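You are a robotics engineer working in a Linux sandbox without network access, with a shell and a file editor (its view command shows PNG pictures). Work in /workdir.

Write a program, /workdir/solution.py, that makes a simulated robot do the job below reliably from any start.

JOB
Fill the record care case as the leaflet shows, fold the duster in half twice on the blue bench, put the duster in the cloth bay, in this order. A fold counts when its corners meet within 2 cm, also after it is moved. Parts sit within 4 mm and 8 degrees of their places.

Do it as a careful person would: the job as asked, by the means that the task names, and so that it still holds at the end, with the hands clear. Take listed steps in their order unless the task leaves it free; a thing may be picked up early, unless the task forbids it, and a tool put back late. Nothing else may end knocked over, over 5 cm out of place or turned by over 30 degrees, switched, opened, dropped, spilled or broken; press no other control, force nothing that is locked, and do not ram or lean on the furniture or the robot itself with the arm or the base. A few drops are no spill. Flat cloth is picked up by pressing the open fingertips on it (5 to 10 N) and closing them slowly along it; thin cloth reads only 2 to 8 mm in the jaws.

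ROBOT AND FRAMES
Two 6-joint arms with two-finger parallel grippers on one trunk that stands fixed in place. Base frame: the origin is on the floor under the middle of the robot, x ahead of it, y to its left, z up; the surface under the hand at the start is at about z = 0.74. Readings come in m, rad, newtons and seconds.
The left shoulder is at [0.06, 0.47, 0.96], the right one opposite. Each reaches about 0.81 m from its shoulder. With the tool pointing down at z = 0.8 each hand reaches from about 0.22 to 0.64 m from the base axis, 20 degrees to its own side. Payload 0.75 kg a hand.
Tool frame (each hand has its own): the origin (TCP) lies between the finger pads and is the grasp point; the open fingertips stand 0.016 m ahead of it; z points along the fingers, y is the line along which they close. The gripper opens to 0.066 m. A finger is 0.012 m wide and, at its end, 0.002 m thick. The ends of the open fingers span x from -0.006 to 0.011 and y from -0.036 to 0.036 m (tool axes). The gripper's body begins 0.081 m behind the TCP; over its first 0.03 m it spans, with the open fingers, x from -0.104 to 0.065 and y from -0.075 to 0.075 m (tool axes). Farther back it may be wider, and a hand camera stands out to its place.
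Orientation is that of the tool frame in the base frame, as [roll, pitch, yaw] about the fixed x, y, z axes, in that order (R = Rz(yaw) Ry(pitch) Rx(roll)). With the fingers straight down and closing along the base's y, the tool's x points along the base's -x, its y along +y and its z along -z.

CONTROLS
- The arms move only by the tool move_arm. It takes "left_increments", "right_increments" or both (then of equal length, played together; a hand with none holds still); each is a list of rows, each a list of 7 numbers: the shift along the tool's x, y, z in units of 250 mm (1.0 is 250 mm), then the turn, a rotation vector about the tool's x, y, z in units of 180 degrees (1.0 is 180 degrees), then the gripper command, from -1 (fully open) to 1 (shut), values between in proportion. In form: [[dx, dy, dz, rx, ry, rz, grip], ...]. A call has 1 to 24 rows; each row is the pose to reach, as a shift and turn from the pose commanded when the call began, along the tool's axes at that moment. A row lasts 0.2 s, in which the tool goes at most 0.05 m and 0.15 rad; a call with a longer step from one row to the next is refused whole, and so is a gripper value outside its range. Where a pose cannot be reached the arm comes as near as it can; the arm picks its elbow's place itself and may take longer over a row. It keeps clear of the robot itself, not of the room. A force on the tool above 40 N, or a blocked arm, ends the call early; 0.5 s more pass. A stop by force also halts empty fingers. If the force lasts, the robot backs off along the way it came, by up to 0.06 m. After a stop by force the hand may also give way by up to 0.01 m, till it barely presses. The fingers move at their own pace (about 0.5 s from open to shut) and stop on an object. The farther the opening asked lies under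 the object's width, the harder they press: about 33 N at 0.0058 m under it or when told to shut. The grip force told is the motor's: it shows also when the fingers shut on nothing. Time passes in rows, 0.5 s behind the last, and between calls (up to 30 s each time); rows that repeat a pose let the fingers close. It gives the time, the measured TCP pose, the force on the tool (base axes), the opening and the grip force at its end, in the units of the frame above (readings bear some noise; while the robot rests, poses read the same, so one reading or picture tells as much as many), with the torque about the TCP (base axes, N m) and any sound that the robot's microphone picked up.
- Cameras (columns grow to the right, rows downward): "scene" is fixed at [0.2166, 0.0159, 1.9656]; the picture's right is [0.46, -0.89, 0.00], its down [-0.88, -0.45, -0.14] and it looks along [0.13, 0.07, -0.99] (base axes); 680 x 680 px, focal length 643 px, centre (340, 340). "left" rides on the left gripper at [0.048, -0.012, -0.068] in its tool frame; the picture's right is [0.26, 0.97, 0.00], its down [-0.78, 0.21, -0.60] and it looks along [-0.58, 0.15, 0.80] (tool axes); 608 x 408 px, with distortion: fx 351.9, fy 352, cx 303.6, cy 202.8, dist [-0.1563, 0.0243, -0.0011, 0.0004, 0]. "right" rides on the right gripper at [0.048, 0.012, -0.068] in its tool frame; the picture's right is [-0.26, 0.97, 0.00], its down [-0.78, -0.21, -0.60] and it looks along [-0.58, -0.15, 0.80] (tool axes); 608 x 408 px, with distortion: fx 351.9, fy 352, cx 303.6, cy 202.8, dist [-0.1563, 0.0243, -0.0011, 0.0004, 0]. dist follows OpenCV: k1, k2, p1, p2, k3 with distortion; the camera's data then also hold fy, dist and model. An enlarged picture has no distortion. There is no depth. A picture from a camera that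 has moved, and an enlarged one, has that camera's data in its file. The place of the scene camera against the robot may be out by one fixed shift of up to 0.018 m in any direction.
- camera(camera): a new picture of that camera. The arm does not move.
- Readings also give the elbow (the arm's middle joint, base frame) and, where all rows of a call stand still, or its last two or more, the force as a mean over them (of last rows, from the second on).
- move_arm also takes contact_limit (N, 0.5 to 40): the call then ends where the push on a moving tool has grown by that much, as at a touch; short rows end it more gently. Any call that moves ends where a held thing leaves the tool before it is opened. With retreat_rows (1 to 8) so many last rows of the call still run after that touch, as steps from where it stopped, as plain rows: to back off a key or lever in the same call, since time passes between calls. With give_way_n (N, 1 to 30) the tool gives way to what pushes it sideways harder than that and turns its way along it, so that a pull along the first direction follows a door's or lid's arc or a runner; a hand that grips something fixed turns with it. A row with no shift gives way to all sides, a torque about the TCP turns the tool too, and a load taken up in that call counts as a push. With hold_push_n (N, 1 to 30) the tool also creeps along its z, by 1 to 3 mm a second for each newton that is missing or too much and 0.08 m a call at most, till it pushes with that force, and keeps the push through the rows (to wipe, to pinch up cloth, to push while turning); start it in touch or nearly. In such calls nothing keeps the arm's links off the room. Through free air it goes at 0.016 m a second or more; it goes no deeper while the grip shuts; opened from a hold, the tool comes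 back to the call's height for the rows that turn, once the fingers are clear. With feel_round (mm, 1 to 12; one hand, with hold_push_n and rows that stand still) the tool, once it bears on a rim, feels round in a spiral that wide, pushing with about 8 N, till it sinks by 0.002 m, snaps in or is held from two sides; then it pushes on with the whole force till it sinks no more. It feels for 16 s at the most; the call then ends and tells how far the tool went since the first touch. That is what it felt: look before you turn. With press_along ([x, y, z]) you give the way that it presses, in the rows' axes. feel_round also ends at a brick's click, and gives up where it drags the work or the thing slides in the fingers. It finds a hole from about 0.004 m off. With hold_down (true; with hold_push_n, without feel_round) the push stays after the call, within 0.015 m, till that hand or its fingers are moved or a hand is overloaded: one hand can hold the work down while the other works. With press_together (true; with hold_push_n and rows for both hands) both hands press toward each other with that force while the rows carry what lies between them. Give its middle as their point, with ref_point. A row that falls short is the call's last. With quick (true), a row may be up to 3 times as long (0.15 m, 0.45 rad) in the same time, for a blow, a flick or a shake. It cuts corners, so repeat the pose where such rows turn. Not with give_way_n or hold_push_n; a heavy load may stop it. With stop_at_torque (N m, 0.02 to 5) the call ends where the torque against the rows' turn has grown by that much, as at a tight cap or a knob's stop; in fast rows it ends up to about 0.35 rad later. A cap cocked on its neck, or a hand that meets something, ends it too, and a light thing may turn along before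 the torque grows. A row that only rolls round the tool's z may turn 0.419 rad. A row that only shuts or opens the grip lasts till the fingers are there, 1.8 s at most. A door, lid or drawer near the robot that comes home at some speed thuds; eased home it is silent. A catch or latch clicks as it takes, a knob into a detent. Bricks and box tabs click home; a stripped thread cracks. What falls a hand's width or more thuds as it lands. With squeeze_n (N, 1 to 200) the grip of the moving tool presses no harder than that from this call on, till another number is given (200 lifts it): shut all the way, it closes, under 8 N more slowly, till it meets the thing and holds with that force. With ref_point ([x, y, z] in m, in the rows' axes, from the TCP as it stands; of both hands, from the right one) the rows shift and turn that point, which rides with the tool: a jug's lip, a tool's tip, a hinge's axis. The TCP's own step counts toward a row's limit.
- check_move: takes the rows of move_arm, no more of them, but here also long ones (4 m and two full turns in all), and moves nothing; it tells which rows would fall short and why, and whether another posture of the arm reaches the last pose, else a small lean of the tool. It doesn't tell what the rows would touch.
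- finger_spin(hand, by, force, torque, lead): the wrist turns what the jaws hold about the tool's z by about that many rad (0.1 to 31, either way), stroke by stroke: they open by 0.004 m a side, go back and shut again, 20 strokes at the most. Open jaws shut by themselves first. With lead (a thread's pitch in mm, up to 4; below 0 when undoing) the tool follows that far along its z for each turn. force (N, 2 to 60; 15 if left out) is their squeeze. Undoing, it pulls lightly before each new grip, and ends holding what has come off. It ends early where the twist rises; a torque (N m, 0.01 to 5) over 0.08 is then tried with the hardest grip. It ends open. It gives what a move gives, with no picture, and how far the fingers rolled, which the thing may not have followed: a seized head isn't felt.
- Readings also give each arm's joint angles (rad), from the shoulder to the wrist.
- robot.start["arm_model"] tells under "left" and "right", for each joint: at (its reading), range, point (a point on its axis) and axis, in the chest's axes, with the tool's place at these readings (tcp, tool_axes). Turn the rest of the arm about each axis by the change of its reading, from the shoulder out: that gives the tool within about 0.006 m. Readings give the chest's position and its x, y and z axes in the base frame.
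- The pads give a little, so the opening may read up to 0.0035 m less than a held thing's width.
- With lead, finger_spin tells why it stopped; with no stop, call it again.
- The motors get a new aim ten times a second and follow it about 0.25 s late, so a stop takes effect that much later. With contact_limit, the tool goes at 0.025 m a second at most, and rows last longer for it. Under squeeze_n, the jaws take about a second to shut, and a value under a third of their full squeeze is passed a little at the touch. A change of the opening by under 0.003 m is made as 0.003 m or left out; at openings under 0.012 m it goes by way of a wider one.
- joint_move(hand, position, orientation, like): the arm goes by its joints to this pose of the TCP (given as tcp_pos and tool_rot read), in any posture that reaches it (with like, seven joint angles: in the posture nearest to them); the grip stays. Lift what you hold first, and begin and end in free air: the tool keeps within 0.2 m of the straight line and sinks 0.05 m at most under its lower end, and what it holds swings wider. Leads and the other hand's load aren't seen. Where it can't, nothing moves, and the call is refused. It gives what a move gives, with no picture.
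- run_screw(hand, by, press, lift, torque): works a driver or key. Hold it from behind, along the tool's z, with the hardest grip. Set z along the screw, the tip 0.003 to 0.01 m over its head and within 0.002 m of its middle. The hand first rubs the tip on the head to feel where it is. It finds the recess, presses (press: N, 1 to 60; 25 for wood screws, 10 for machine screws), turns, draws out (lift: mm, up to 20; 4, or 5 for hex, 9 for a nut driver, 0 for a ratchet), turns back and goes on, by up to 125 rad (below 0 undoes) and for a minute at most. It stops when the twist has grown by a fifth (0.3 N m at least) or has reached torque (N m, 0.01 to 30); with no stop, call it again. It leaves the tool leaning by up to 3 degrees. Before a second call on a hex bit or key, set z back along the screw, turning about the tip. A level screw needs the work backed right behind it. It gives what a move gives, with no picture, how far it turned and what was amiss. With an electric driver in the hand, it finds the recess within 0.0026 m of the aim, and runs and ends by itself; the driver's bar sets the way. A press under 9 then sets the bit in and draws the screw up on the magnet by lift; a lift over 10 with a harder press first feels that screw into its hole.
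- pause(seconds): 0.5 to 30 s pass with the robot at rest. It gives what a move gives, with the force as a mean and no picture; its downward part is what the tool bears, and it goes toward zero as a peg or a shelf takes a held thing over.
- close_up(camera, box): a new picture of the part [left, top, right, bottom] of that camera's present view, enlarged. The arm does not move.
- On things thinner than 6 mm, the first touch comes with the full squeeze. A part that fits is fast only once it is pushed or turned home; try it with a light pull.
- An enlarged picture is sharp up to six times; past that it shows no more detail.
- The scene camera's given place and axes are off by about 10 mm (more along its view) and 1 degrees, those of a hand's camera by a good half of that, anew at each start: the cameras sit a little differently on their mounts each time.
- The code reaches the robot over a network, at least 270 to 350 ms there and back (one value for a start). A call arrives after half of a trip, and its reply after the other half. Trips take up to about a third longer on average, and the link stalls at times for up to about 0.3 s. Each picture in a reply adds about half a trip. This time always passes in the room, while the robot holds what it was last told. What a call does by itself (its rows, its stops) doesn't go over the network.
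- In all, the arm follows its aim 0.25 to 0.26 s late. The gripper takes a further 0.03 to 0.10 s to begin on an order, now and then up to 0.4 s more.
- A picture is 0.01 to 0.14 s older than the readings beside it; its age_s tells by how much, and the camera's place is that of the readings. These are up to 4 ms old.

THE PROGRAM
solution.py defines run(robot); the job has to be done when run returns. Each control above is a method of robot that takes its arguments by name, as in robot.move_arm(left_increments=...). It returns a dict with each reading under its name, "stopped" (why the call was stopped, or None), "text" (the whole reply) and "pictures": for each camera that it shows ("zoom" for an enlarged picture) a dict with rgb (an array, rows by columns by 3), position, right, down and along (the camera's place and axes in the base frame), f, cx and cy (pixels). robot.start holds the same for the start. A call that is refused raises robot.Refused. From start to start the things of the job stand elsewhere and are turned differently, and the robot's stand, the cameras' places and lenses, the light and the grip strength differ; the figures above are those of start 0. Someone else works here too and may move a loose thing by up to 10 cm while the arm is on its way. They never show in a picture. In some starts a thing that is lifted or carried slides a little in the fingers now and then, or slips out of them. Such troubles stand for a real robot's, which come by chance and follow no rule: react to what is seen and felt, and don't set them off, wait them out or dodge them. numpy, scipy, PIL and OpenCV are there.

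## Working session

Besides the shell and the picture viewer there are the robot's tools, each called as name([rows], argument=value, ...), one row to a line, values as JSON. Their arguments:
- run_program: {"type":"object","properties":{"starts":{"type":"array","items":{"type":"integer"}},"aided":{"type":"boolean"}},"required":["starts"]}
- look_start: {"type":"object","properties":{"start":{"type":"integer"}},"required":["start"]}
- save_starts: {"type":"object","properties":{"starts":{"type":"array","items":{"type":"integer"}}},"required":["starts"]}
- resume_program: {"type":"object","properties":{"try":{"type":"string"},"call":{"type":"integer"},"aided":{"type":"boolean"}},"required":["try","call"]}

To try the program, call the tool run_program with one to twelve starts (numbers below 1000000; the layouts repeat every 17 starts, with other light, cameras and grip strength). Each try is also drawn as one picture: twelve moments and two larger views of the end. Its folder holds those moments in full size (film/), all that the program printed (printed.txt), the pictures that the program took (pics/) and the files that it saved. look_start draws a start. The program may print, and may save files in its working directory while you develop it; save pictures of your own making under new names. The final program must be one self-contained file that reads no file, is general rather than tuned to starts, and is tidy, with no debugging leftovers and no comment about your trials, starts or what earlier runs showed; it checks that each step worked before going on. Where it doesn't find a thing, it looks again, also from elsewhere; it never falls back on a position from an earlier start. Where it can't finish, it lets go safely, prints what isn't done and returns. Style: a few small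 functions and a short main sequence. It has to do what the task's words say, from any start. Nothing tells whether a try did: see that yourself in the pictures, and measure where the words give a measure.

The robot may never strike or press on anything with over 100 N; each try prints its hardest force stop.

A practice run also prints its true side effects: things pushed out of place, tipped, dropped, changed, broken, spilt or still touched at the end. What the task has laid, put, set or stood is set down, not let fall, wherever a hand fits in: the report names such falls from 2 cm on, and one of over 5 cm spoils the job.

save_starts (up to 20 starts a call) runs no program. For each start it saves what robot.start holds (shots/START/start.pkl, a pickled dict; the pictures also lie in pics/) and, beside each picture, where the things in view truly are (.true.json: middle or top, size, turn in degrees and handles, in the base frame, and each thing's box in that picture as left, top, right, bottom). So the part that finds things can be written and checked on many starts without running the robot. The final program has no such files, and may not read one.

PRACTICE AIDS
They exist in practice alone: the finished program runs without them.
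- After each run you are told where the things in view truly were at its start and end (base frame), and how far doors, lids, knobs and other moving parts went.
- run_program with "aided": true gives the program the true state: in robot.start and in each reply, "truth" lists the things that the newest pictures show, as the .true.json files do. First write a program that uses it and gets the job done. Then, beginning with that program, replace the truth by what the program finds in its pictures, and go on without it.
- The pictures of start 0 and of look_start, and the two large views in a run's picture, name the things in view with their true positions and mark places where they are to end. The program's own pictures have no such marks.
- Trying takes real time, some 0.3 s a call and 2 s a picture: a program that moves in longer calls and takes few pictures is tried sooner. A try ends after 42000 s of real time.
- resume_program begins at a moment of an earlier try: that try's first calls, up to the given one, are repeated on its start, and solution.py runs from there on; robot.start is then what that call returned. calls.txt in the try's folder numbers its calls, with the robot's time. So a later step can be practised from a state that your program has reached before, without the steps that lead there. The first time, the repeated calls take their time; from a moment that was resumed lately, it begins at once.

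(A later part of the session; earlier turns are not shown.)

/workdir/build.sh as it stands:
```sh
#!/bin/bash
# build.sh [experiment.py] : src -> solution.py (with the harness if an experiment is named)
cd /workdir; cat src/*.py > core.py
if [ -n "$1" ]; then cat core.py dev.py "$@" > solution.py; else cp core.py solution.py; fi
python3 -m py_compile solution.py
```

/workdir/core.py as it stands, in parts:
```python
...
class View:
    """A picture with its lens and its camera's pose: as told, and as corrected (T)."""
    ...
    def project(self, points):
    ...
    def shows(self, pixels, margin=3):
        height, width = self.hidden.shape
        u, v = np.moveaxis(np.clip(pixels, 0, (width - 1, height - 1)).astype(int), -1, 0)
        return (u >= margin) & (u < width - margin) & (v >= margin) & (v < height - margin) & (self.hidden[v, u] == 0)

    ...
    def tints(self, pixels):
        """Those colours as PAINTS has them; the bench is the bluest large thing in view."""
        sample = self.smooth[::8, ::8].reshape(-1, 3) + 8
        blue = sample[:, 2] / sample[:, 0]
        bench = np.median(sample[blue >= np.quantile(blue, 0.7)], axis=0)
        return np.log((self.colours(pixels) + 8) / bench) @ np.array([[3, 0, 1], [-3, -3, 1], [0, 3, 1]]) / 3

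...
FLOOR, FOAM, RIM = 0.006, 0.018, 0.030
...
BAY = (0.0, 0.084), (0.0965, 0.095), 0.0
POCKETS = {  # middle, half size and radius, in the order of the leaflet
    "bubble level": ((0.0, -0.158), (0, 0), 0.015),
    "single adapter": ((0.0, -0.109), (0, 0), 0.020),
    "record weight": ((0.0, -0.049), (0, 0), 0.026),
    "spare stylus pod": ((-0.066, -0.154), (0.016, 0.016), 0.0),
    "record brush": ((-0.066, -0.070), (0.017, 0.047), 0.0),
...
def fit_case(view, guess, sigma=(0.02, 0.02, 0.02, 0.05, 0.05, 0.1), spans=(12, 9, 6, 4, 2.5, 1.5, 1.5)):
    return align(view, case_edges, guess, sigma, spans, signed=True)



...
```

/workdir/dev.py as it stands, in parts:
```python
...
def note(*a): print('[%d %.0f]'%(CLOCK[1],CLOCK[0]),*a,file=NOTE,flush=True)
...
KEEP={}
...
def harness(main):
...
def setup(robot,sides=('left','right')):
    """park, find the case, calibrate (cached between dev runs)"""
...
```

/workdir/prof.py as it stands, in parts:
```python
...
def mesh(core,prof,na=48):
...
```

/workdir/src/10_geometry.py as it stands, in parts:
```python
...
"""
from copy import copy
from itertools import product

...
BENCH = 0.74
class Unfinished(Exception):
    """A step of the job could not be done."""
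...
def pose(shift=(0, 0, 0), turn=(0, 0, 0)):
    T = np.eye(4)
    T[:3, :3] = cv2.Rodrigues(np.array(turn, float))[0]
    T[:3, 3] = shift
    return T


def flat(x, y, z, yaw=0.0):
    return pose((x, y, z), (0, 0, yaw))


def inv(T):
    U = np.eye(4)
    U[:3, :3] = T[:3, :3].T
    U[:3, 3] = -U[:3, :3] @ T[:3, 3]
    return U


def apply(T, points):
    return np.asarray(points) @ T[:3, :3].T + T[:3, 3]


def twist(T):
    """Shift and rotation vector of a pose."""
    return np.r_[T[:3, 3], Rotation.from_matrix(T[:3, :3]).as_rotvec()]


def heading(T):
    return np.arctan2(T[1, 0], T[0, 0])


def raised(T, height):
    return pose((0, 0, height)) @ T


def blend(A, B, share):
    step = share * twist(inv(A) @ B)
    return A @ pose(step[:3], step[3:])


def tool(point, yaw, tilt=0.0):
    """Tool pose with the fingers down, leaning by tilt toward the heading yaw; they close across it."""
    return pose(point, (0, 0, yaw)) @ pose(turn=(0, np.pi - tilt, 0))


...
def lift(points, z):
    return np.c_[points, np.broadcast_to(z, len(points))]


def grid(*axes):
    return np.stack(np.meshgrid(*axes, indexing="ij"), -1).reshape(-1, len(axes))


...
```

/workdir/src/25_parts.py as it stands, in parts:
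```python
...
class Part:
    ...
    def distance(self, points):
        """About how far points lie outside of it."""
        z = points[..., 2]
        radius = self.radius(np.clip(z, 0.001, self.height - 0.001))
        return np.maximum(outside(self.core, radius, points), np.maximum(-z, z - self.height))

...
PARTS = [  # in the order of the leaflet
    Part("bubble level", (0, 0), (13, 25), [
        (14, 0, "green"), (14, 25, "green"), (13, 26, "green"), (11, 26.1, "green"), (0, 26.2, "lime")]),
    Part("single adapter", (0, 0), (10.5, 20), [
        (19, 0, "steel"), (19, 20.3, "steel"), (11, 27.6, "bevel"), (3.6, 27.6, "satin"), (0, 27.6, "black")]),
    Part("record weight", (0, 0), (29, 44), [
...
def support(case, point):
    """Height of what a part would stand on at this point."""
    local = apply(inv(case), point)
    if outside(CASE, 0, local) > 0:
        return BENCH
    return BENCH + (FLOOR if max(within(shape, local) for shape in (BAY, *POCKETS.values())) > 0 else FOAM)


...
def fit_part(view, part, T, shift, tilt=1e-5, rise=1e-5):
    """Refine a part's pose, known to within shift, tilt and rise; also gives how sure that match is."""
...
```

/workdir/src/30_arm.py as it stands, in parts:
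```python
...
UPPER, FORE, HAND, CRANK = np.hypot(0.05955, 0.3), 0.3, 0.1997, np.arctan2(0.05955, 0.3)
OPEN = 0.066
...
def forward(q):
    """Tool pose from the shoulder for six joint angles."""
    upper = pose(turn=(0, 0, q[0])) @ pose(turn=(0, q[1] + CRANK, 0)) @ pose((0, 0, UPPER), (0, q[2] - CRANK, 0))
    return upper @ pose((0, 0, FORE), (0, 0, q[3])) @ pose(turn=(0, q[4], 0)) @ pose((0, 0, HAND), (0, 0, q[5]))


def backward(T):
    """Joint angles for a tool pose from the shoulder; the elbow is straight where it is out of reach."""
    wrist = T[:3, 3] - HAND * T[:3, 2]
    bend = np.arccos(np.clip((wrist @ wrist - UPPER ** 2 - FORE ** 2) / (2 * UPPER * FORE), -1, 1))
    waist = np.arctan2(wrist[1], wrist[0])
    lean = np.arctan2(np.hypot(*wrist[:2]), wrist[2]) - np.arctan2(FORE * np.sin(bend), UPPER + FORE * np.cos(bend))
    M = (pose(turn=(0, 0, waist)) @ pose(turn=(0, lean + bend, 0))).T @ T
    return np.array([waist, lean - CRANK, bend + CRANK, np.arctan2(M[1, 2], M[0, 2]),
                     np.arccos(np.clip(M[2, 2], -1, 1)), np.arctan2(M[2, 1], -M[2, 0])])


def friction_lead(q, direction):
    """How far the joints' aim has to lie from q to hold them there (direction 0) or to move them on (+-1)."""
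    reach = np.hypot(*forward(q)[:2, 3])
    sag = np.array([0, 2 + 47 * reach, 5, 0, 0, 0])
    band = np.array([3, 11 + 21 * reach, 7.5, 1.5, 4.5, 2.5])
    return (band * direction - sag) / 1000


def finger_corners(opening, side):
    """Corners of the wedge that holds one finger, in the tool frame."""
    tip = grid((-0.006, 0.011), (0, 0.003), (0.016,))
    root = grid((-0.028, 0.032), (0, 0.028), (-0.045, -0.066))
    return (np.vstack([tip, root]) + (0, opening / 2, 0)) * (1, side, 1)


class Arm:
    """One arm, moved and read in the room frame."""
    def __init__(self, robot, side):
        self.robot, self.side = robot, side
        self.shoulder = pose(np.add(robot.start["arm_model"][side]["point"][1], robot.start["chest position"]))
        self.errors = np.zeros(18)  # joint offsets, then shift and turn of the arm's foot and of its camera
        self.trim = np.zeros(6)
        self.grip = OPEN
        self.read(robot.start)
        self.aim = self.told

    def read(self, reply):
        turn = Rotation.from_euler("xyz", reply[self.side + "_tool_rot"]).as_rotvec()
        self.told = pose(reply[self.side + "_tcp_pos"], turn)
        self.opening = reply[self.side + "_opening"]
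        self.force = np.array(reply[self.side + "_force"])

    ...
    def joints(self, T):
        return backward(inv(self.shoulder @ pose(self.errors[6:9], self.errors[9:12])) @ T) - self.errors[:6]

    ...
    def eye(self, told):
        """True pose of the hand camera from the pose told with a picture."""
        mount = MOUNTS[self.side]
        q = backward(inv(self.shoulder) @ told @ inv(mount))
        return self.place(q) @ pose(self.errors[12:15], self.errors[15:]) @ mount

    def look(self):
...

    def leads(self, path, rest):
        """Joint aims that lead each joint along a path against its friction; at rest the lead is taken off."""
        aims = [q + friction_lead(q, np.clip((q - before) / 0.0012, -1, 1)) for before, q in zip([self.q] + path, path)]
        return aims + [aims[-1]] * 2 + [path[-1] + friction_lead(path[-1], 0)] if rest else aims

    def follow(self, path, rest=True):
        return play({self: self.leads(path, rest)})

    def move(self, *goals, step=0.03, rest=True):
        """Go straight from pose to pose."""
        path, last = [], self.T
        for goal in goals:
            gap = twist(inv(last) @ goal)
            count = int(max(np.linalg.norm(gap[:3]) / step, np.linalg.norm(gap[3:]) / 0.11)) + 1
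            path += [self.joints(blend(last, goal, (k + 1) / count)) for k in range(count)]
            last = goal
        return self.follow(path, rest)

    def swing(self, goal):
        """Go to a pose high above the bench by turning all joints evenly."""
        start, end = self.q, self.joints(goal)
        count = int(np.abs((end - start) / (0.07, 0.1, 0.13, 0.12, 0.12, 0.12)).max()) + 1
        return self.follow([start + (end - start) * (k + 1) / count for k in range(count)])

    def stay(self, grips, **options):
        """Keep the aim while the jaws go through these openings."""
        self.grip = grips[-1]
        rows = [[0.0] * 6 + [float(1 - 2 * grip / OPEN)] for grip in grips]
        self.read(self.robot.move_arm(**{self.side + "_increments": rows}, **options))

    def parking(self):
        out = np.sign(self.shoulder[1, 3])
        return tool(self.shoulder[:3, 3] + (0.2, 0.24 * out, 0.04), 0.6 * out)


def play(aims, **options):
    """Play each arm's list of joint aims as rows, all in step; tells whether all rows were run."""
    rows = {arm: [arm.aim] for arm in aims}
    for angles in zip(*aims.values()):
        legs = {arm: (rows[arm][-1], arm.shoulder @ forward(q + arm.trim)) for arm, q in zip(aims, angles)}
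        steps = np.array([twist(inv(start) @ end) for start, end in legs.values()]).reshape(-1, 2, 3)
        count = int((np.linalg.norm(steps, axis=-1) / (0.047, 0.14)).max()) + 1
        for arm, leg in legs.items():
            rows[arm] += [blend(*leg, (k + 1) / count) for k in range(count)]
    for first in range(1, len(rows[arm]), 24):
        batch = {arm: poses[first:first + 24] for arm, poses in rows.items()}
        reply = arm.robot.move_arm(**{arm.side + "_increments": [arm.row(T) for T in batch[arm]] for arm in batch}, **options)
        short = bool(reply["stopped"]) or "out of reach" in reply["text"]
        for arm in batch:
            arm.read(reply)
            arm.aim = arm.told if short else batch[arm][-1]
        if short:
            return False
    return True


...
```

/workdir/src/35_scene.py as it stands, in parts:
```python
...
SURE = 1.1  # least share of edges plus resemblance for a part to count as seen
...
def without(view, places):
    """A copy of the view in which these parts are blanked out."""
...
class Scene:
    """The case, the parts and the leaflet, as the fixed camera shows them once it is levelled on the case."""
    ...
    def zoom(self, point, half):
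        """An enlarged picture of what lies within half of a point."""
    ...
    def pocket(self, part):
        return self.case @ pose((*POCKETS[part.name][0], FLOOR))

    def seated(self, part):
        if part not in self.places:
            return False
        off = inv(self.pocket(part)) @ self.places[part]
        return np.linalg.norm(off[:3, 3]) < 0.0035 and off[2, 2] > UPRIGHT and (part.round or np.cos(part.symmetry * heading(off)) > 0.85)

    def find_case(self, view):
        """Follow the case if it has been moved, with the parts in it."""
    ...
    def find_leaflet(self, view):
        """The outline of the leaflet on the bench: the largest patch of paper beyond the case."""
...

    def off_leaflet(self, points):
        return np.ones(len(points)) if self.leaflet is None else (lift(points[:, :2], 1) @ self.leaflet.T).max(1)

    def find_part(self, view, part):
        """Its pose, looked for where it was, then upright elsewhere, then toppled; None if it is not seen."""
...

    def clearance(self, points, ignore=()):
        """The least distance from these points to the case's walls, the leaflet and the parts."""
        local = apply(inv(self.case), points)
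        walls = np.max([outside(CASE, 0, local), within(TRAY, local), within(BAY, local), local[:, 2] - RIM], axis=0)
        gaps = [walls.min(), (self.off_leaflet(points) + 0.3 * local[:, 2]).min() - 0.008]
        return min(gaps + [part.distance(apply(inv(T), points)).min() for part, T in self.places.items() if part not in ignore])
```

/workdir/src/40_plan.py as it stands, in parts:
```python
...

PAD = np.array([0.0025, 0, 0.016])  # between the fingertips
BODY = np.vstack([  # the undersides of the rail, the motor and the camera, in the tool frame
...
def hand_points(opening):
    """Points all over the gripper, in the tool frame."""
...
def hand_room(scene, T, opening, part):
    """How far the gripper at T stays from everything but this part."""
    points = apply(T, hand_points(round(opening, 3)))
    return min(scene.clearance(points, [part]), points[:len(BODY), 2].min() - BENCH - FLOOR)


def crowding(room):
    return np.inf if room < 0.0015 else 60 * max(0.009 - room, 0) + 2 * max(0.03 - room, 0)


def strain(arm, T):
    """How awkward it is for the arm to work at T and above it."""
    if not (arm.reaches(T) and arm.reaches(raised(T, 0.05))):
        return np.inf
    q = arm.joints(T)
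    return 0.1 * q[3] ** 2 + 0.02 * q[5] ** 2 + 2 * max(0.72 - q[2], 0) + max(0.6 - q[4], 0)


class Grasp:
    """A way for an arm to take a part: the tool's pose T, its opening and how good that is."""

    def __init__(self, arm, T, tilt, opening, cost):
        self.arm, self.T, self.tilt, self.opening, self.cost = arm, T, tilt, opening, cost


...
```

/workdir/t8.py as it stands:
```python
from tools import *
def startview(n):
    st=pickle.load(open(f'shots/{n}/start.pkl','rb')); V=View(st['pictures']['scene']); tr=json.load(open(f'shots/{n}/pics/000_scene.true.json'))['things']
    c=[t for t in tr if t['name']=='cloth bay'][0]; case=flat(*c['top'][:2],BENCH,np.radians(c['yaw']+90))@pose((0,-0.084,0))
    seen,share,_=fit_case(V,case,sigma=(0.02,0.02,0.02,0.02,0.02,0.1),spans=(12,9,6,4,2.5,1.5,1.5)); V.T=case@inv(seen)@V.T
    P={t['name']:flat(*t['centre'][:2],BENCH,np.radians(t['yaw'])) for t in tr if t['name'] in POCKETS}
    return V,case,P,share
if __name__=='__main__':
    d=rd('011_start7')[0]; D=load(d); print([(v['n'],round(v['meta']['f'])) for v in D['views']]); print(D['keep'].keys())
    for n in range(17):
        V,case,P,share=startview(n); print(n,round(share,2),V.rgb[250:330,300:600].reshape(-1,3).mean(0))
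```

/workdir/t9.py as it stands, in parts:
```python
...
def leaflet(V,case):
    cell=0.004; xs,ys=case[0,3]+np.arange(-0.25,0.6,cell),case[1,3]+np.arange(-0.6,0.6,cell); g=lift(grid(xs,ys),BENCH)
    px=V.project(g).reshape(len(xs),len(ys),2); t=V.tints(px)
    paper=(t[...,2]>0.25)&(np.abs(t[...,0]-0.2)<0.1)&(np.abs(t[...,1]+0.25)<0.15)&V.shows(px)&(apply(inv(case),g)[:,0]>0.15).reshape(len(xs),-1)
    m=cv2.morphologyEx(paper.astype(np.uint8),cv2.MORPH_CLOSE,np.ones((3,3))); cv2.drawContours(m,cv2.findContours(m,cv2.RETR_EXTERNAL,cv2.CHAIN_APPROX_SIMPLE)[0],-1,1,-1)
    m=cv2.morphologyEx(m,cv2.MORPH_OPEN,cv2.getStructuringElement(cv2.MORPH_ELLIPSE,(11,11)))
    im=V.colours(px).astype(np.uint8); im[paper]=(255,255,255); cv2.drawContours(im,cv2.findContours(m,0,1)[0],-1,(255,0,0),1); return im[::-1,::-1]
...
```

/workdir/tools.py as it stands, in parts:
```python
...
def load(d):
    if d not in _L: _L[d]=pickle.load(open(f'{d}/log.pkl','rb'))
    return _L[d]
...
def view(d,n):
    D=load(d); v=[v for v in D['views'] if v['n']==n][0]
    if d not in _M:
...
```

```bash
cd /workdir && python3 - <<'E'
s=open('src/40_plan.py').read()
s=s[:s.index('class Grasp')]+'''Grasp = namedtuple("Grasp", "cost arm T opening held")  # held: the part in the tool frame once the jaws are shut


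def grasp_pose(part, place, yaw, tilt, along, low):
    """Tool pose with the fingertips no lower than low over the part's foot."""
    touch = min(0.008, (part.band[1] - low) / 2)
    height = low + touch * np.cos(tilt) + 0.0085 * abs(np.sin(tilt))
    return tool(apply(place, (along, 0, height)), yaw, tilt) @ pose((0, 0, touch) - PAD)


def grasps(scene, arms, part, direct):
    """The ways to take a part where it stands, the best first. As they shut, the jaws turn it by the skew."""
    place, found = scene.places[part], []
    alongs = (0, -0.014, 0.014, -0.027, 0.027) if part.core[0] > part.core[1] else (0,)
    skews = (0,) if part.round else (0, -0.15, 0.15) if direct else (0, -0.15, 0.15, -0.3, 0.3, -0.45, 0.45)
    low = part.band[0] if direct or part.band[0] > 0.015 else part.band[0] - 0.005
    for arm, turn, along, skew in product(arms, range(part.symmetry), alongs, skews):
        yaw, usable = heading(place) + 2 * np.pi * turn / part.symmetry, 0
        for tilt in np.arange(0, 0.5 if direct else 0.92, 0.06):
            T = grasp_pose(part, place, yaw + skew, tilt, along, low)
            cost = strain(arm, T) + tilt + 1.2 * abs(skew) + 10 * abs(along)
            if cost < np.inf and usable < 3:
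                usable += 1
                held = inv(grasp_pose(part, place, yaw, tilt, along, low)) @ place
                for gap in (0.009, 0.0055):
                    opening = min(part.width / np.cos(skew) + 0.035 * abs(np.tan(skew)) + 2 * gap, OPEN)
                    tight = crowding(hand_room(scene, T, opening, part)) + 40 * (0.009 - gap)
                    found += [Grasp(cost + tight, arm, T, opening, held)] if tight < np.inf else []
    return sorted(found, key=lambda grasp: grasp.cost)


def best_move(scene, part, options, goals):
    """The best pair of a grasp and a pose to set the part down at; goals are such poses with their costs."""
    best = np.inf, None
    for grasp in options[:40]:
        for extra, goal in goals:
            T = goal @ inv(grasp.held)
            cost = grasp.cost + extra
            cost += strain(grasp.arm, T) if cost < best[0] else np.inf
            cost += crowding(hand_room(scene, T, part.width + 2 * EASE, part)) if cost < best[0] else np.inf
            if cost < best[0]:
                best = cost, (grasp, goal)
    return best[1]


def turned(place, count):
    return [place @ flat(0, 0, 0, 2 * np.pi * k / count) for k in range(count)]


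def resting_places(scene, arms, part):
    """Free places in the cloth bay, cheapest where the arm that serves the pockets can take the part well."""
    shoulder = min((arm.shoulder[:2, 3] for arm in arms), key=lambda s: np.linalg.norm(s - scene.pocket(part)[:2, 3]))
    goals = []
    for spot in grid(*[np.linspace(-0.054, 0.054, 5)] * 2) + BAY[0]:
        for goal in turned(scene.case @ pose((*spot, FLOOR)), 24):
            room = scene.clearance(apply(goal, part.mesh[1:len(part.mesh) // 2:2, ::2]).reshape(-1, 3), [part])
            far = max(np.linalg.norm(goal[:2, 3] - shoulder) - 0.54, 0)
            goals += [(20 * max(0.04 - room, 0) + 8 * far, goal)] if room > 0.015 else []
    return sorted(goals, key=lambda goal: goal[0])


def plan_move(scene, arms, part):
    """What to move next, how and where: the part to its pocket, else to the bay, else a part that is in the way."""
    move = best_move(scene, part, grasps(scene, arms, part, True), [(0, T) for T in turned(scene.pocket(part), part.symmetry)])
    if move:
        return part, *move
    loose = [other for other in scene.places if not scene.seated(other)]
    for other in sorted(loose, key=lambda other: np.linalg.norm(scene.places[other][:2, 3] - scene.places[part][:2, 3]) - other.height / 2 * (other is not part) - (other is part))[:4]:
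        move = best_move(scene, other, grasps(scene, arms, other, False), resting_places(scene, arms, other))
        if move:
            return other, *move
    raise Unfinished("the %s is out of reach" % part.name)
'''
s=s.replace('PAD = np','EASE = 0.003  # how far each finger opens to let go\nPAD = np')
open('src/40_plan.py','w').write(s)
s=open('src/10_geometry.py').read()
s=s.replace('from copy import copy\n','from collections import namedtuple\nfrom copy import copy\nfrom functools import cache\n')
open('src/10_geometry.py','w').write(s)
s=open('src/35_scene.py').read()
s=s.replace("return self.case @ pose((*POCKETS[part.name][0], FLOOR))","return self.case @ flat(*POCKETS[part.name][0], FLOOR, np.pi / 2)")
open('src/35_scene.py','w').write(s)
E
./build.sh; cat > t10.py <<'E'
from tools import *
import time,sys
from t8 import startview
class Rb: pass
def world(n):
    st=pickle.load(open(f'shots/{n}/start.pkl','rb')); r=Rb(); r.start=st; arms=[Arm(r,s) for s in ('left','right')]
    S=Scene.__new__(Scene); V=View(st['pictures']['scene']); tr={}
    for f in glob.glob(f'shots/{n}/pics/*.true.json')+glob.glob(f'shots/{n+34}/pics/*.true.json'):
        for t in json.load(open(f))['things']: tr[t['name']]=t
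    c=tr['cloth bay']; S.case=flat(*c['top'][:2],BENCH,np.radians(c['yaw']+90))@pose((0,-0.084,0))
    S.places={p:flat(*tr[p.name]['centre'][:2],BENCH,np.radians(tr[p.name]['yaw'])) for p in PARTS}; S.find_leaflet(V); return S,arms
def tilt(T): return np.degrees(np.arccos(-T[2,2]))
if __name__=='__main__':
  for n in eval(sys.argv[1]):
    S,arms=world(n); out=[]; t=time.time()
    try:
      for p in PARTS:
        for k in range(5):
            o,g,goal=plan_move(S,arms,p); T=goal@inv(g.held)
            r1,r2=hand_room(S,g.T,g.opening,o),hand_room(S,T,o.width+2*EASE,o)
            S.places[o]=goal; out.append('%s%s:%s%.0f(%.0f,%.0f)'%(''.join(w[0] for w in o.name.split()),'' if S.seated(o) else '*',g.arm.side[0],tilt(g.T),r1*1000,r2*1000))
            if S.seated(p): break
    except Unfinished as e: out.append(str(e))
    print(n,'%.0fs'%(time.time()-t),*out,flush=True)
E
python3 t10.py "range(0,17,2)" > o1.txt & python3 t10.py "range(1,17,2)"; wait; cat o1.txt
```

```text
1 11s wb*:r28(16,36) sfb*:r0(10,19) bl:r24(17,11) sa:r3(16,22) rw:r28(21,21) ssp:r0(17,5) sfb*:r0(19,19) sfb*:r0(19,19) sfb*:r0(19,19) sfb*:r0(19,19) sfb*:r0(19,19) sfb:r0(19,15) sb:r0(26,8) wb:r0(33,18)
3 8s bl:r0(14,8) sa:r0(11,23) rw:r21(20,21) ssp:r7(4,5) rb*:l38(30,14) rb:r0(23,3) wb*:r17(14,34) sb*:r0(24,9) wb*:r0(31,35) wb*:r0(31,35) wb*:r0(31,35) sb:r0(13,8) wb:r0(35,18)
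5 2s bl:r7(20,9) sa:r3(14,22) rw:r17(25,21) ssp:r7(35,5) rb*:l28(32,28) rb:r0(42,3) sfb:r21(9,11) sb:r0(25,8) wb:r24(41,14)
7 10s bl:r0(16,8) sa:r0(6,12) rw:r14(22,16) wb*:r21(18,34) sb*:r3(12,13) sfb*:r3(34,18) wb*:r0(32,35) wb*:r0(32,35) rb:r0(8,3) sfb:r0(14,15) sb:r0(14,8) wb:r0(32,12)
9 5s bl:r0(20,8) sa:r3(15,22) rw*:r41(15,30) rw:r0(50,15) ssp:r7(60,5) rb*:l24(27,31) rb:r0(42,3) sfb*:r41(19,31) sfb:r0(28,15) sb:r0(14,8) wb:r21(68,14)
11 3s bl:r0(16,8) sa:r0(11,23) rw:r14(21,16) ssp:r0(18,5) rb*:l34(18,20) rb:r0(47,3) sfb:r10(12,18) sb:r0(35,8) wb:r21(43,14)
13 4s bl:r0(15,8) sa:r0(20,23) rw:r17(18,21) ssp:r17(12,5) rb*:l34(11,20) rb:r0(42,3) sfb:r10(32,18) sb:r0(23,8) wb*:r31(54,38) wb:r0(33,18)
15 3s bl:r24(8,11) sa:r0(11,23) rw*:r38(5,35) rw:r0(36,15) ssp:r0(10,5) rb*:l31(31,25) rb:r0(19,3) sfb:r3(24,16) sb:r0(14,8) wb:r10(12,15)
0 3s bl:r28(8,11) sa:r0(5,23) rw:r10(22,11) ssp:r3(51,5) rb:r24(2,3) sfb:r10(31,18) sb:r0(21,8) wb*:r38(56,32) wb:r0(33,18)
2 5s bl:r17(10,11) sa:r0(12,23) wb*:r21(25,49) rw*:r45(14,14) rw:r0(14,15) ssp:r0(29,5) rb*:l38(15,10) rb:r3(8,3) sfb:r28(49,11) sb:r0(42,8) wb:r0(52,18)
4 6s bl:r0(18,8) sa:r0(12,23) rw*:r38(16,35) rw:r0(30,15) ssp:r10(23,5) rb*:l34(5,20) rb:r0(47,3) wb*:r28(29,36) sfb*:r41(17,18) sfb:r0(19,15) sb:r0(42,8) wb:r0(33,18)
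6 3s bl:r3(18,8) sa:r7(15,14) rw*:r38(9,35) rw:r0(30,15) ssp:r0(10,5) rb:r24(4,3) sfb:r28(7,11) sb:r0(25,8) wb*:r31(37,38) wb:r0(33,18)
8 3s bl:r0(14,8) sa:r0(12,23) rw:r10(16,11) ssp:r0(10,5) rb*:l34(11,20) rb:r0(47,3) sfb:r0(18,15) sb:r0(14,8) wb:r21(26,14)
10 2s bl:r0(20,8) sa:r28(4,31) rw:r14(27,16) ssp:r0(12,5) rb*:l24(15,25) rb:r0(42,3) sfb:r3(14,16) sb:r3(9,8) wb:r28(7,13)
12 3s bl:r0(11,8) sa:r0(10,23) rw*:r41(19,30) rw:r0(50,15) ssp:r10(12,5) rb*:l31(44,26) rb:r0(25,3) sfb:r7(11,17) sb:r21(4,7) wb:r21(21,14)
14 3s bl:r0(22,8) sa:r7(22,14) rw:r10(16,11) ssp:r0(17,5) rb:r24(2,3) sfb:r0(49,15) sb:r0(17,8) wb*:r34(41,32) wb:r0(33,18)
16 9s bl:r0(11,8) sa:r3(17,22) rw*:r34(11,40) rw:r0(30,15) sb*:r0(15,46) sfb*:r7(16,16) wb*:r31(9,21) wb*:r0(31,31) wb*:r0(31,31) rb*:l21(28,9) rb:r0(8,3) sfb:r0(19,15) sb:r0(11,8) wb:r0(31,18)
```

```bash
cd /workdir && cat > t11.py <<'E'
from t10 import *
for n,i in ((1,4),(3,5),(7,3),(16,3)):
    S,arms=world(n); p=PARTS[i]; print(n,p.name,S.places[p][:2,3],np.degrees(heading(S.places[p])),'off leaflet',S.off_leaflet(S.places[p][None,:3,3]),[round(float(np.linalg.norm(a.shoulder[:2,3]-S.places[p][:2,3])),3) for a in arms])
    S.places={p:S.places[p]}; print(len(grasps(S,arms,p,False))); S.leaflet=None; g=grasps(S,arms,p,False); print(len(g))
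E
python3 t11.py
```

```text
1 record brush [0.581 0.018] -45.0 off leaflet [0.1108] [0.69, 0.714]
178
178
3 stylus fluid bottle [ 0.612 -0.245] -79.0 off leaflet [0.055] [0.903, 0.596]
0
66
7 spare stylus pod [ 0.684 -0.413] -61.0 off leaflet [0.0427] [1.081, 0.626]
0
60
16 spare stylus pod [ 0.635 -0.287] -115.0 off leaflet [0.0361] [0.951, 0.603]
0
84
```

```bash
cd /workdir && python3 - <<'E'
s=open('src/40_plan.py').read()
s=s[:s.index('def grasps(')]+'''def grasps(scene, arms, part, direct):
    """The ways to take a part where it stands, the best first. As they shut, the jaws turn it by the skew."""
    place, found = scene.places[part], []
    alongs = (0, -0.014, 0.014, -0.027, 0.027) if part.core[0] > part.core[1] else (0,)
    skews = (0,) if part.round else (0, -0.15, 0.15) if direct else (0, -0.15, 0.15, -0.3, 0.3, -0.45, 0.45)
    low = part.band[0] if direct or part.band[0] > 0.015 else part.band[0] - 0.005
    for arm, turn, along, skew in product(arms, range(part.symmetry), alongs, skews):
        yaw, known = heading(place) + 2 * np.pi * turn / part.symmetry, len(found)
        for tilt in np.arange(0, 0.5 if direct else 0.92, 0.06):
            T = grasp_pose(part, place, yaw + skew, tilt, along, low)
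            cost = strain(arm, T) + tilt + 1.2 * abs(skew) + 10 * abs(along)
            for gap in (0.009, 0.0055) if cost < np.inf and len(found) < known + 6 else ():
                opening = min(part.width / np.cos(skew) + 0.035 * abs(np.tan(skew)) + 2 * gap, OPEN)
                room = hand_room(scene, T, opening, part)
                if room > 0.003:
                    held = inv(grasp_pose(part, place, yaw, tilt, along, low)) @ place
                    found.append(Grasp(cost + crowding(room) + 40 * (0.009 - gap), arm, T, opening, held))
    return sorted(found, key=lambda grasp: grasp.cost)


def best_move(scene, part, options, goals, limit):
    """The best grasp and pose to set the part down at, below a limit of cost; goals are pairs of cost and pose."""
    best = Move(limit, part, None, None)
    for grasp, (cost, goal) in product(options[:40], goals):
        cost += grasp.cost
        if cost < best.cost and np.linalg.norm(goal[:2, 3] - grasp.arm.shoulder[:2, 3]) < 0.76:
            T = goal @ inv(grasp.held)
            cost += strain(grasp.arm, T)
            cost += crowding(hand_room(scene, T, part.width + 2 * EASE, part)) if cost < best.cost else 0
            best = Move(cost, part, grasp, goal) if cost < best.cost else best
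    return best


def turned(place, count):
    return [place @ flat(0, 0, 0, 2 * np.pi * k / count) for k in range(count)]


def resting_places(scene, arms, part):
    """Free places in the bay and on the bench, cheapest where the arm next to the pockets can take the part well."""
    shoulder = min((arm.shoulder[:2, 3] for arm in arms), key=lambda s: np.linalg.norm(s - scene.pocket(part)[:2, 3]))
    bay = apply(scene.case, lift(grid(*[np.linspace(-0.054, 0.054, 5)] * 2) + BAY[0], FLOOR))
    spots = []
    for spot in np.vstack([bay, scene.bare]):
        room = scene.clearance(spot[None] + (0, 0, 0.005), [part]) - part.size
        far = np.linalg.norm(spot[:2] - shoulder)
        way = np.linalg.norm(spot[:2] - scene.places[part][:2, 3])
        if room > 0.012 and way > 0.04 and 0.33 < far < 0.65:
            spots.append((8 * max(0.05 - room, 0) + 6 * max(far - 0.54, 0) + way, spot))
    return [(cost, T) for cost, spot in sorted(spots, key=lambda spot: spot[0]) for T in turned(pose(spot), 18)]


def in_the_way(scene, arms, part):
    """The loose part that stands most in the way of the best grasp on this one."""
    alone = copy(scene)
    alone.places = {other: T for other, T in scene.places.items() if other is part or scene.seated(other)}
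    options, others = grasps(alone, arms, part, False), set(scene.places) - set(alone.places)
    if not (options and others):
        raise Unfinished("the %s is out of reach" % part.name)
    hand = apply(options[0].T, hand_points(OPEN))
    return min(others, key=lambda other: other.distance(apply(inv(scene.places[other]), hand)).min())


def plan_move(scene, arms, part):
    """The next move: the part to its pocket, else to a better place, else one that is in its way to another place."""
    pockets = [(0, T) for T in turned(scene.pocket(part), part.symmetry)]
    direct = best_move(scene, part, grasps(scene, arms, part, True), pockets, np.inf)
    for _ in range(3):
        if direct.cost < 0.9:
            return direct
        aside = best_move(scene, part, grasps(scene, arms, part, False), resting_places(scene, arms, part), direct.cost - 0.45)
        if aside.grasp or direct.grasp:
            return aside if aside.grasp else direct
        part = in_the_way(scene, arms, part)
    raise Unfinished("there is no room for the hand at the %s" % part.name)
'''
s=s.replace('''once the jaws are shut
''','''once the jaws are shut
Move = namedtuple("Move", "cost part grasp goal")
''')
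open('src/40_plan.py','w').write(s)
s=open('src/35_scene.py').read()
s=s.replace('''    def off_leaflet(''','''    def find_bare(self, view):
        """Spots with nothing but blue bench round them."""
        cell = 0.004
        xs, ys = np.arange(0.2, 0.75, cell), self.case[1, 3] + np.arange(-0.5, 0.5, cell)
        points = lift(grid(xs, ys), BENCH).reshape(len(xs), len(ys), 3)
        pixels = view.project(points)
        blue = (np.abs(view.tints(pixels)) < (0.08, 0.08, 0.4)).all(-1) & view.shows(pixels)
        blue = cv2.erode(blue.astype(np.uint8), np.ones((21, 21)), borderValue=0)
        self.bare = points[::6, ::6][blue[::6, ::6] > 0]

    def off_leaflet(''')
open('src/35_scene.py','w').write(s)
s=open('t10.py').read()
s=s.replace("S.find_leaflet(V);","S.find_leaflet(V); S.find_bare(V);").replace("o,g,goal=plan","cost,o,g,goal=plan").replace("'' if S.seated(o) else '*'","'' if S.seated(o) else '*' if goal[2,3]>0.743 else '#'")
open('t10.py','w').write(s)
E
./build.sh; python3 t10.py "range(0,17,2)" > o1.txt & python3 t10.py "range(1,17,2)"; wait; cat o1.txt
```

```text
1 3s bl:r28(6,11) sa:r3(16,22) rw:r28(9,21) ssp:r0(14,5) rb*:l31(14,26) rb:r0(43,3) sfb:r0(19,15) sb:r0(26,8) wb:r28(16,13)
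3 3s bl:r0(14,8) sa:r0(11,23) rw:r21(20,21) ssp:r21(13,4) rb*:l38(30,14) rb:r0(42,3) sfb:r17(13,14) sb:r0(24,8) wb:r17(14,10)
5 3s bl:r7(20,9) sa:r3(14,22) rw:r17(25,21) ssp:r7(35,5) rb*:l28(32,28) rb:r0(42,3) sfb:r21(9,11) sb:r0(25,8) wb:r24(41,14)
7 4s bl:r0(16,8) sa:r0(6,12) rw:r14(22,16) ssp#:r34(5,38) ssp:r0(32,5) rb:r0(8,3) sfb:r3(22,16) sb:r3(10,8) wb:r21(30,18)
9 4s bl:r0(20,8) sa:r3(15,22) rw*:r41(15,30) rw:r0(50,15) ssp:r7(60,5) rb*:l24(27,31) rb:r0(42,3) sfb#:r41(19,37) sfb:r0(48,15) sb:r0(14,8) wb:r21(68,14)
11 4s bl:r0(16,8) sa:r0(11,23) rw:r14(21,16) ssp:r0(18,5) rb*:l34(18,20) rb:r0(42,3) sfb:r10(12,18) sb:r0(35,8) wb:r21(43,14)
13 4s bl:r0(15,8) sa:r0(20,23) rw:r17(18,21) ssp:r17(12,5) rb*:l34(11,20) rb:r0(42,3) sfb:r10(32,18) sb:r0(23,8) wb*:r31(54,49) wb:r0(37,18)
15 3s bl:r24(8,11) sa:r0(11,23) rw*:r38(5,35) rw:r0(36,15) ssp:r0(10,5) rb*:l31(31,25) rb:r0(43,3) sfb:r3(24,16) sb:r0(14,8) wb:r10(12,15)
0 4s bl:r28(8,11) sa:r0(5,23) rw:r10(22,11) ssp:r3(51,5) rb*:l34(11,20) rb:r0(42,3) sfb:r10(31,18) sb:r0(21,8) wb#:r38(56,52) wb:r0(52,18)
2 10s bl:r17(10,11) sa:r0(12,23) wb*:r21(25,43) rw*:r45(14,14) rw:r0(13,15) ssp:r0(29,5) wb*:r0(34,37) sfb*:r31(43,15) sfb*:r0(16,17) wb*:r0(27,37) wb*:r0(33,31) sfb:r0(18,15) sb:r0(42,8) wb:r0(33,18)
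4 6s bl:r0(18,8) sa:r0(12,23) rw*:r38(16,35) rw:r0(50,15) ssp:r10(23,5) rb*:l34(5,17) rb:r0(42,3) wb*:r28(29,35) sfb#:r41(17,37) sfb:r0(93,15) sb:r0(42,8) wb:r0(33,18)
6 4s bl:r3(18,8) sa:r7(15,14) rw*:r38(9,35) rw:r0(50,15) ssp:r0(10,5) rb:r24(4,3) sfb:r28(7,11) sb:r0(25,8) wb#:r31(37,35) wb:r0(49,18)
8 3s bl:r0(14,8) sa:r0(12,23) rw:r10(16,11) ssp:r0(10,5) rb*:l34(11,20) rb:r0(42,3) sfb:r0(18,15) sb:r0(14,8) wb:r21(26,14)
10 3s bl:r0(20,8) sa:r28(4,31) rw:r14(27,16) ssp:r0(12,5) rb*:l24(15,25) rb:r0(42,3) sfb:r3(14,16) sb:r3(9,8) wb:r28(7,13)
12 3s bl:r0(11,8) sa:r0(10,23) rw*:r41(19,30) rw:r0(50,15) ssp:r10(12,5) rb*:l31(44,26) rb:r0(43,3) sfb:r7(11,17) sb:r28(12,7) wb:r21(21,14)
14 4s bl:r0(22,8) sa:r7(22,14) rw:r10(16,11) ssp:r0(17,5) rb*:l34(11,17) rb:r0(42,3) sfb:r0(49,15) sb:r0(17,8) wb*:r34(41,41) wb:r0(33,18)
16 5s bl:r0(11,8) sa:r3(17,22) rw*:r34(11,38) rw:r0(50,15) ssp*:r45(6,15) ssp:r0(24,5) rb*:l28(27,28) rb:r0(42,3) sfb:r7(16,17) sb:r0(22,8) wb*:r31(9,36) wb:r0(35,18)
```

```bash
cd /workdir
python3 - <<'E'
s=open('src/40_plan.py').read()
s=s.replace('''            spots.append((8 * max(0.05 - room, 0) + 6 * max(far - 0.54, 0) + way, spot))''','''            spots.append((8 * max(0.05 - room, 0) + 6 * max(far - 0.54, 0) + way + 0.3 * (spot[2] > BENCH), spot))''')
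s=s.replace('''    hand = apply(options[0].T, hand_points(OPEN))
    return min(others, key=lambda other: other.distance(apply(inv(scene.places[other]), hand)).min())
''','''    needed = apply(scene.case, [(*BAY[0], RIM)]) if grasps(scene, arms, part, False) else apply(options[0].T, hand_points(OPEN))
    return min(others, key=lambda other: other.distance(apply(inv(scene.places[other]), needed)).min())
''').replace('in the way of the best grasp on this one.','in the way: of the best grasp on this one, or else in the bay.')
open('src/40_plan.py','w').write(s)

s=open('src/30_arm.py').read()
s=s.replace('the elbow is straight where it is out of reach.','the elbow stays a little bent where it is out of reach.').replace('(2 * UPPER * FORE), -1, 1))','(2 * UPPER * FORE), -1, 0.96))')
s=s.replace("self.trim = np.zeros(6)\n","self.trim = np.zeros((2, 6))  # what the joints need on top of their lead, going down and going up\n")
s=s.replace("arm.shoulder @ forward(q + arm.trim)","arm.shoulder @ forward(q)")
a=s.index('    def leads('); b=s.index('    def follow(')
s=s[:a]+'''    def lead(self, q, direction):
        return q + friction_lead(q, direction) + (self.trim[0] * (1 - direction) + self.trim[1] * (1 + direction)) / 2

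    def leads(self, path, rest):
        """Joint aims that lead each joint along a path against its friction; at rest the lead is taken off."""
        steps = np.diff([self.q] + path, axis=0)
        steps += 0.3 * (path[-1] - self.q) * (len(path) < 9)
        aims = [self.lead(q, np.clip(step / 0.0008, -1, 1)) for q, step in zip(path, steps)]
        return aims + [aims[-1]] * 2 + [self.lead(path[-1], 0)] if rest else aims

'''+s[b:]
s=s.replace('''    def swing(''','''    def settle(self, goal, tolerance=0.0004, tries=5):
        """Go to a pose in free air, learning the joints' friction, till the tool is there."""
        wanted = self.joints(goal)
        for _ in range(tries):
            direction = np.sign(wanted - self.q) * (np.abs(wanted - self.q) > 0.0008)
            if not self.move(goal, step=0.01):
                return
            self.trim += np.array([direction < 0, direction > 0]) * np.clip(0.8 * (wanted - self.q), -0.006, 0.006)
            if np.linalg.norm((self.T[:3, 3] - goal[:3, 3]) * (1, 1, 0.5)) < tolerance:
                return

    def swing(''')
s=s.replace('''        start, end = self.q, self.joints(goal)
        count = int(np.abs((end - start) / (0.07, 0.1, 0.13, 0.12, 0.12, 0.12)).max()) + 1
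        return self.follow([start + (end - start) * (k + 1) / count for k in range(count)])
''','''        return self.follow(sweep(self.q, self.joints(goal)))
''')
s=s.replace('''def finger_corners(''','''def sweep(start, end):
    """A path on which all joints turn evenly."""
    count = int(np.abs((end - start) / (0.07, 0.1, 0.13, 0.12, 0.12, 0.12)).max()) + 1
    return [start + (end - start) * (k + 1) / count for k in range(count)]


def finger_corners(''')
open('src/30_arm.py','w').write(s)
E
cat > src/50_pack.py <<'E'


# ---------------------------------------------------------------- packing the case

class Retry(Exception):
    """Things are not as they were seen; the step begins anew with a fresh look."""


def travel(scene, arm, goal, part=None, held=None):
    """Go to a pose, up, across and down, no higher than it takes to pass over everything."""
    points = hand_points(round(arm.grip if part is None else part.width, 3))
    if part is not None:
        points = np.vstack([points, apply(held, part.mesh[::2, ::3]).reshape(-1, 3)])
    start = arm.T
    for level in BENCH + np.arange(0.015, 0.25, 0.012):
        ends = [raised(T, max(level - apply(T, points)[:, 2].min(), 0)) for T in (start, goal)]
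        path = sweep(*map(arm.joints, ends))
        between = [arm.place(q) for q in np.linspace(arm.joints(ends[0]), path[-1], 3 * len(path) + 1)]
        if all(scene.clearance(cloud, [part]) > 0.01 and cloud[:, 2].min() > BENCH + 0.012 for cloud in (apply(T, points) for T in between)):
            break
    return arm.follow(arm.line(start, ends[0], 0.015) + path + arm.line(ends[1], goal, 0.015))


def park(scene, arm):
    travel(scene, arm, arm.parking())


def survey(scene, arms):
    """Look where everything stands; what the fixed camera does not show is looked for with the hands' cameras."""
    view = scene.zoom(apply(scene.case, (0.15, 0, 0)), 0.38)
    scene.find_case(view)
    scene.find_leaflet(view)
    scene.find_bare(view)
    missing = scene.find_parts(view, PARTS)
    if missing:
        raise Unfinished("the %s was not found" % missing[0].name)


def see_part(scene, arm, part, guess):
    """The part on its surface as the hand camera sees it now."""
    T, match = fit_part(arm.look(), part, guess, 0.004, rise=0.001)
    if match < SURE or np.linalg.norm(T[:3, 3] - guess[:3, 3]) > 0.008:
        raise Retry
    return T


def see_held(view, arm, part, held):
    """The part in the tool frame, also where it has slid or turned in the fingers."""
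    best = fit_part(view, part, arm.T @ held, 0.002, tilt=0.04, rise=0.002)
    if best[1] < SURE + 0.1:
        slips = [pose((x, 0, z), (0, tip, 0)) for x, z, tip in product((0, -0.006, 0.006), (0, 0.006, 0.012), (0, -0.25, 0.25))]
        best = max((fit_part(view, part, arm.T @ slip @ held, 0.004, tilt=0.2, rise=0.004) for slip in slips), key=lambda fit: fit[1])
    return inv(arm.T) @ best[0] if best[1] > SURE - 0.2 else held


def see_case(scene, view, guess, places):
    """The case as the hand camera sees it now, beside these parts."""
    case, share, _ = fit_case(without(view, places), guess, (0.003, 0.003, 0.002, 0.006, 0.006, 0.01), (12, 8, 5, 3, 2, 2))
    if share < 0.5:
        raise Retry
    return case


def take(scene, part, grasp):
    """Shut the jaws on a part, looking at it again on the way."""
    arm, place = grasp.arm, scene.places[part]
    relative, arm.grip, arm.trim = inv(place) @ grasp.T, grasp.opening, arm.trim * 0
    rise = apply(place, part.mesh)[..., 2].max() + 0.012 - apply(grasp.T, hand_points(OPEN))[:, 2].min()
    backs = [pose(rise * (np.array([0, 0, 1]) - share * np.r_[grasp.T[:2, 2], 0])) for share in (1, 0.5, 0)]
    back = max(backs, key=lambda back: min(hand_room(scene, blend(np.eye(4), back, k) @ grasp.T, grasp.opening, part) for k in (0.3, 0.6, 1)).clip(max=0.007))
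    travel(scene, arm, back @ grasp.T)
    seen = see_part(scene, arm, part, place)
    T = raised(seen, place[2, 3] - seen[2, 3]) @ relative
    arm.settle(back @ T, 0.001, 2)
    arm.settle(T, 0.0012, 2)
    arm.stay([part.width + 0.004, 0, 0, 0])
    if abs(arm.opening - part.width) > 0.005:
        raise Retry
    return inv(arm.T) @ T @ grasp.held


def let_go(scene, arm, part):
    arm.stay([part.width + 2 * EASE] * 3)
    arm.move(raised(arm.T, 0.035), step=0.008)


def set_down(scene, arm, part, held, goal):
    """Stand the held part on the bench or in the bay."""
    travel(scene, arm, raised(goal, 0.012) @ inv(held), part, held)
    held = see_held(arm.look(), arm, part, held)
    arm.settle(raised(goal, 0.005) @ inv(held), 0.001, 2)
    arm.move(raised(goal, -0.0005) @ inv(held), step=0.002)
    scene.places[part] = goal
    let_go(scene, arm, part)


def nearest_turn(part, goal, T):
    """The goal, turned about its axis as much like T as the part's shape allows."""
    turn, step = heading(inv(goal) @ T), 2 * np.pi / part.symmetry
    return goal @ flat(0, 0, 0, turn if part.round else step * np.round(turn / step))


def insert(scene, arm, part, held, goal):
    """Bring the held part over its pocket by what the hand camera sees, and lower it in."""
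    case, local, depth = scene.case, inv(scene.case) @ goal, FOAM - FLOOR
    others = {other: T for other, T in scene.places.items() if other is not part}
    travel(scene, arm, raised(goal, depth + 0.02) @ inv(held), part, held)
    for attempt in range(7):
        view = arm.look()
        held = see_held(view, arm, part, held)
        case = see_case(scene, view, case, {**{other: case @ inv(scene.case) @ T for other, T in others.items()}, part: arm.T @ held})
        T = nearest_turn(part, case @ local, arm.T @ held) @ inv(held)
        arm.settle(raised(T, depth + (0.006 if attempt == 0 else 0.003)))
        if attempt == 0:
            continue
        arm.move(raised(T, depth - 0.005), step=0.002)
        if arm.T[2, 3] - T[2, 3] < depth - 0.0025:
            lowest = apply(inv(case) @ T, hand_points(round(part.width, 3)))[:, 2].min()
            arm.move(raised(T, max(FOAM + 0.0005 - lowest, -0.0005)), step=0.002)
            scene.places[part] = goal
            return let_go(scene, arm, part)
        arm.move(raised(arm.T, 0.005), step=0.002)
    raise Retry


def pack(scene, arms):
    """Put the parts in their pockets, in the order of the leaflet."""
    for _ in range(40):
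        survey(scene, arms)
        waiting = [part for part in PARTS if not scene.seated(part)]
        if not waiting:
            return
        _, part, grasp, goal = plan_move(scene, arms, waiting[0])
        try:
            held = take(scene, part, grasp)
            put = insert if np.allclose(goal[:3, 3], scene.pocket(part)[:3, 3]) else set_down
            put(scene, grasp.arm, part, held, goal)
        except Retry:
            raise
        park(scene, grasp.arm)
    raise Unfinished("the %s is not in its pocket" % waiting[0].name)
E
python3 - <<'E'
s=open('/workdir/src/30_arm.py').read()
a=s.index('    def move(self'); b=s.index('    def settle(')
s=s[:a]+'''    def line(self, start, goal, step):
        gap = twist(inv(start) @ goal)
        count = int(max(np.linalg.norm(gap[:3]) / step, np.linalg.norm(gap[3:]) / 0.11)) + 1
        return [self.joints(blend(start, goal, (k + 1) / count)) for k in range(count)]

    def move(self, *goals, step=0.03, rest=True):
        """Go straight from pose to pose."""
        return self.follow([q for leg in zip((self.T, *goals), goals) for q in self.line(*leg, step)], rest)

'''+s[b:]
open('/workdir/src/30_arm.py','w').write(s)
s=open('/workdir/src/35_scene.py').read()
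s=s.replace('''    def clearance(''','''    def find_parts(self, view, parts):
        """Note where these parts are; gives those that the view does not show."""
        missing = []
        for part in parts:
            T = self.find_part(view, part)
            if T is None:
                missing.append(part)
            else:
                self.places[part] = T
        return missing

    def clearance(''')
open('/workdir/src/35_scene.py','w').write(s)
E
cat > tr.py <<'E'

# tracing wrappers
def short(p): return ''.join(w[0] for w in p.name.split())
def mm(v): return (np.asarray(v)*1000).round(1)
def wrap(name,after=None,before=None,owner=None):
    f=getattr(owner,name) if owner else globals()[name]
    def g(*a,**k):
        if before: before(*a,**k)
        r=f(*a,**k)
        if after: after(r,*a,**k)
        return r
    if owner: setattr(owner,name,g)
    else: globals()[name]=g
FITS=KEEP.setdefault('fits',[]); LAST={}
def tiltof(T): return np.degrees(np.arccos(np.clip(abs(T[2,2]),0,1))).round(1)
wrap('plan_move',lambda r,S,arms,p: note('PLAN',short(r.part),r.grasp.arm.side,'cost %.2f'%r.cost,'tilt',tiltof(r.grasp.T),'at',mm(S.places[r.part][:2,3]),'to',mm(r.goal[:3,3]),'q',np.degrees(r.grasp.arm.joints(r.goal@inv(r.grasp.held))).round()))
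def _fp(r,v,p,T,*a,**k):
    LAST['m']=max(r[1],LAST.get('m',0)) if LAST.get('n')==v.n else r[1]; LAST['n']=v.n
wrap('fit_part',_fp)
wrap('see_part',lambda r,S,a,p,g: (FITS.append((LAST['n'],p.name,r)),note(' see_part',mm((r-g)[:3,3]),'m %.2f'%LAST['m'])))
wrap('see_held',lambda r,v,a,p,h: (FITS.append((v.n,p.name,a.T@r)),note(' held',mm((a.T@r-a.T@h)[:3,3]),'tilt',tiltof(a.T@r),'m %.2f'%LAST['m'],'open',a.opening)))
wrap('fit_case',lambda r,*a,**k: LAST.update(share=r[1]))
wrap('see_case',lambda r,S,v,g,pl: (FITS.append((v.n,'case',r)),note(' case',mm(apply(r,(0,-0.1,0))-apply(g,(0,-0.1,0))),'tilt',tiltof(r),'share %.2f'%LAST['share'])))
wrap('move',lambda r,a,*g,**k: note('  move',mm((a.T-g[-1])[:3,3]),'z',mm(a.T[2,3]-BENCH),'F',a.force,'' if r else 'SHORT'),owner=Arm)
wrap('stay',lambda r,a,g,**k: note('  jaws',mm(g[-1]),mm(a.opening)),owner=Arm)
def _sv(r,S,arms):
    note('SURVEY',[(short(p),mm((inv(S.pocket(p))@S.places[p])[:2,3]).tolist()) for p in PARTS if support(S.case,S.places[p][:3,3])>BENCH],'case',mm(S.case[:2,3]),np.degrees(heading(S.case)).round(1))
wrap('survey',_sv)
E
cat > e13.py <<'E'
def main(robot):
    S,L,R=setup(robot); pack(S,[L,R])
run=harness(main)
E
./build.sh tr.py e13.py
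```

```text
(no output)
```

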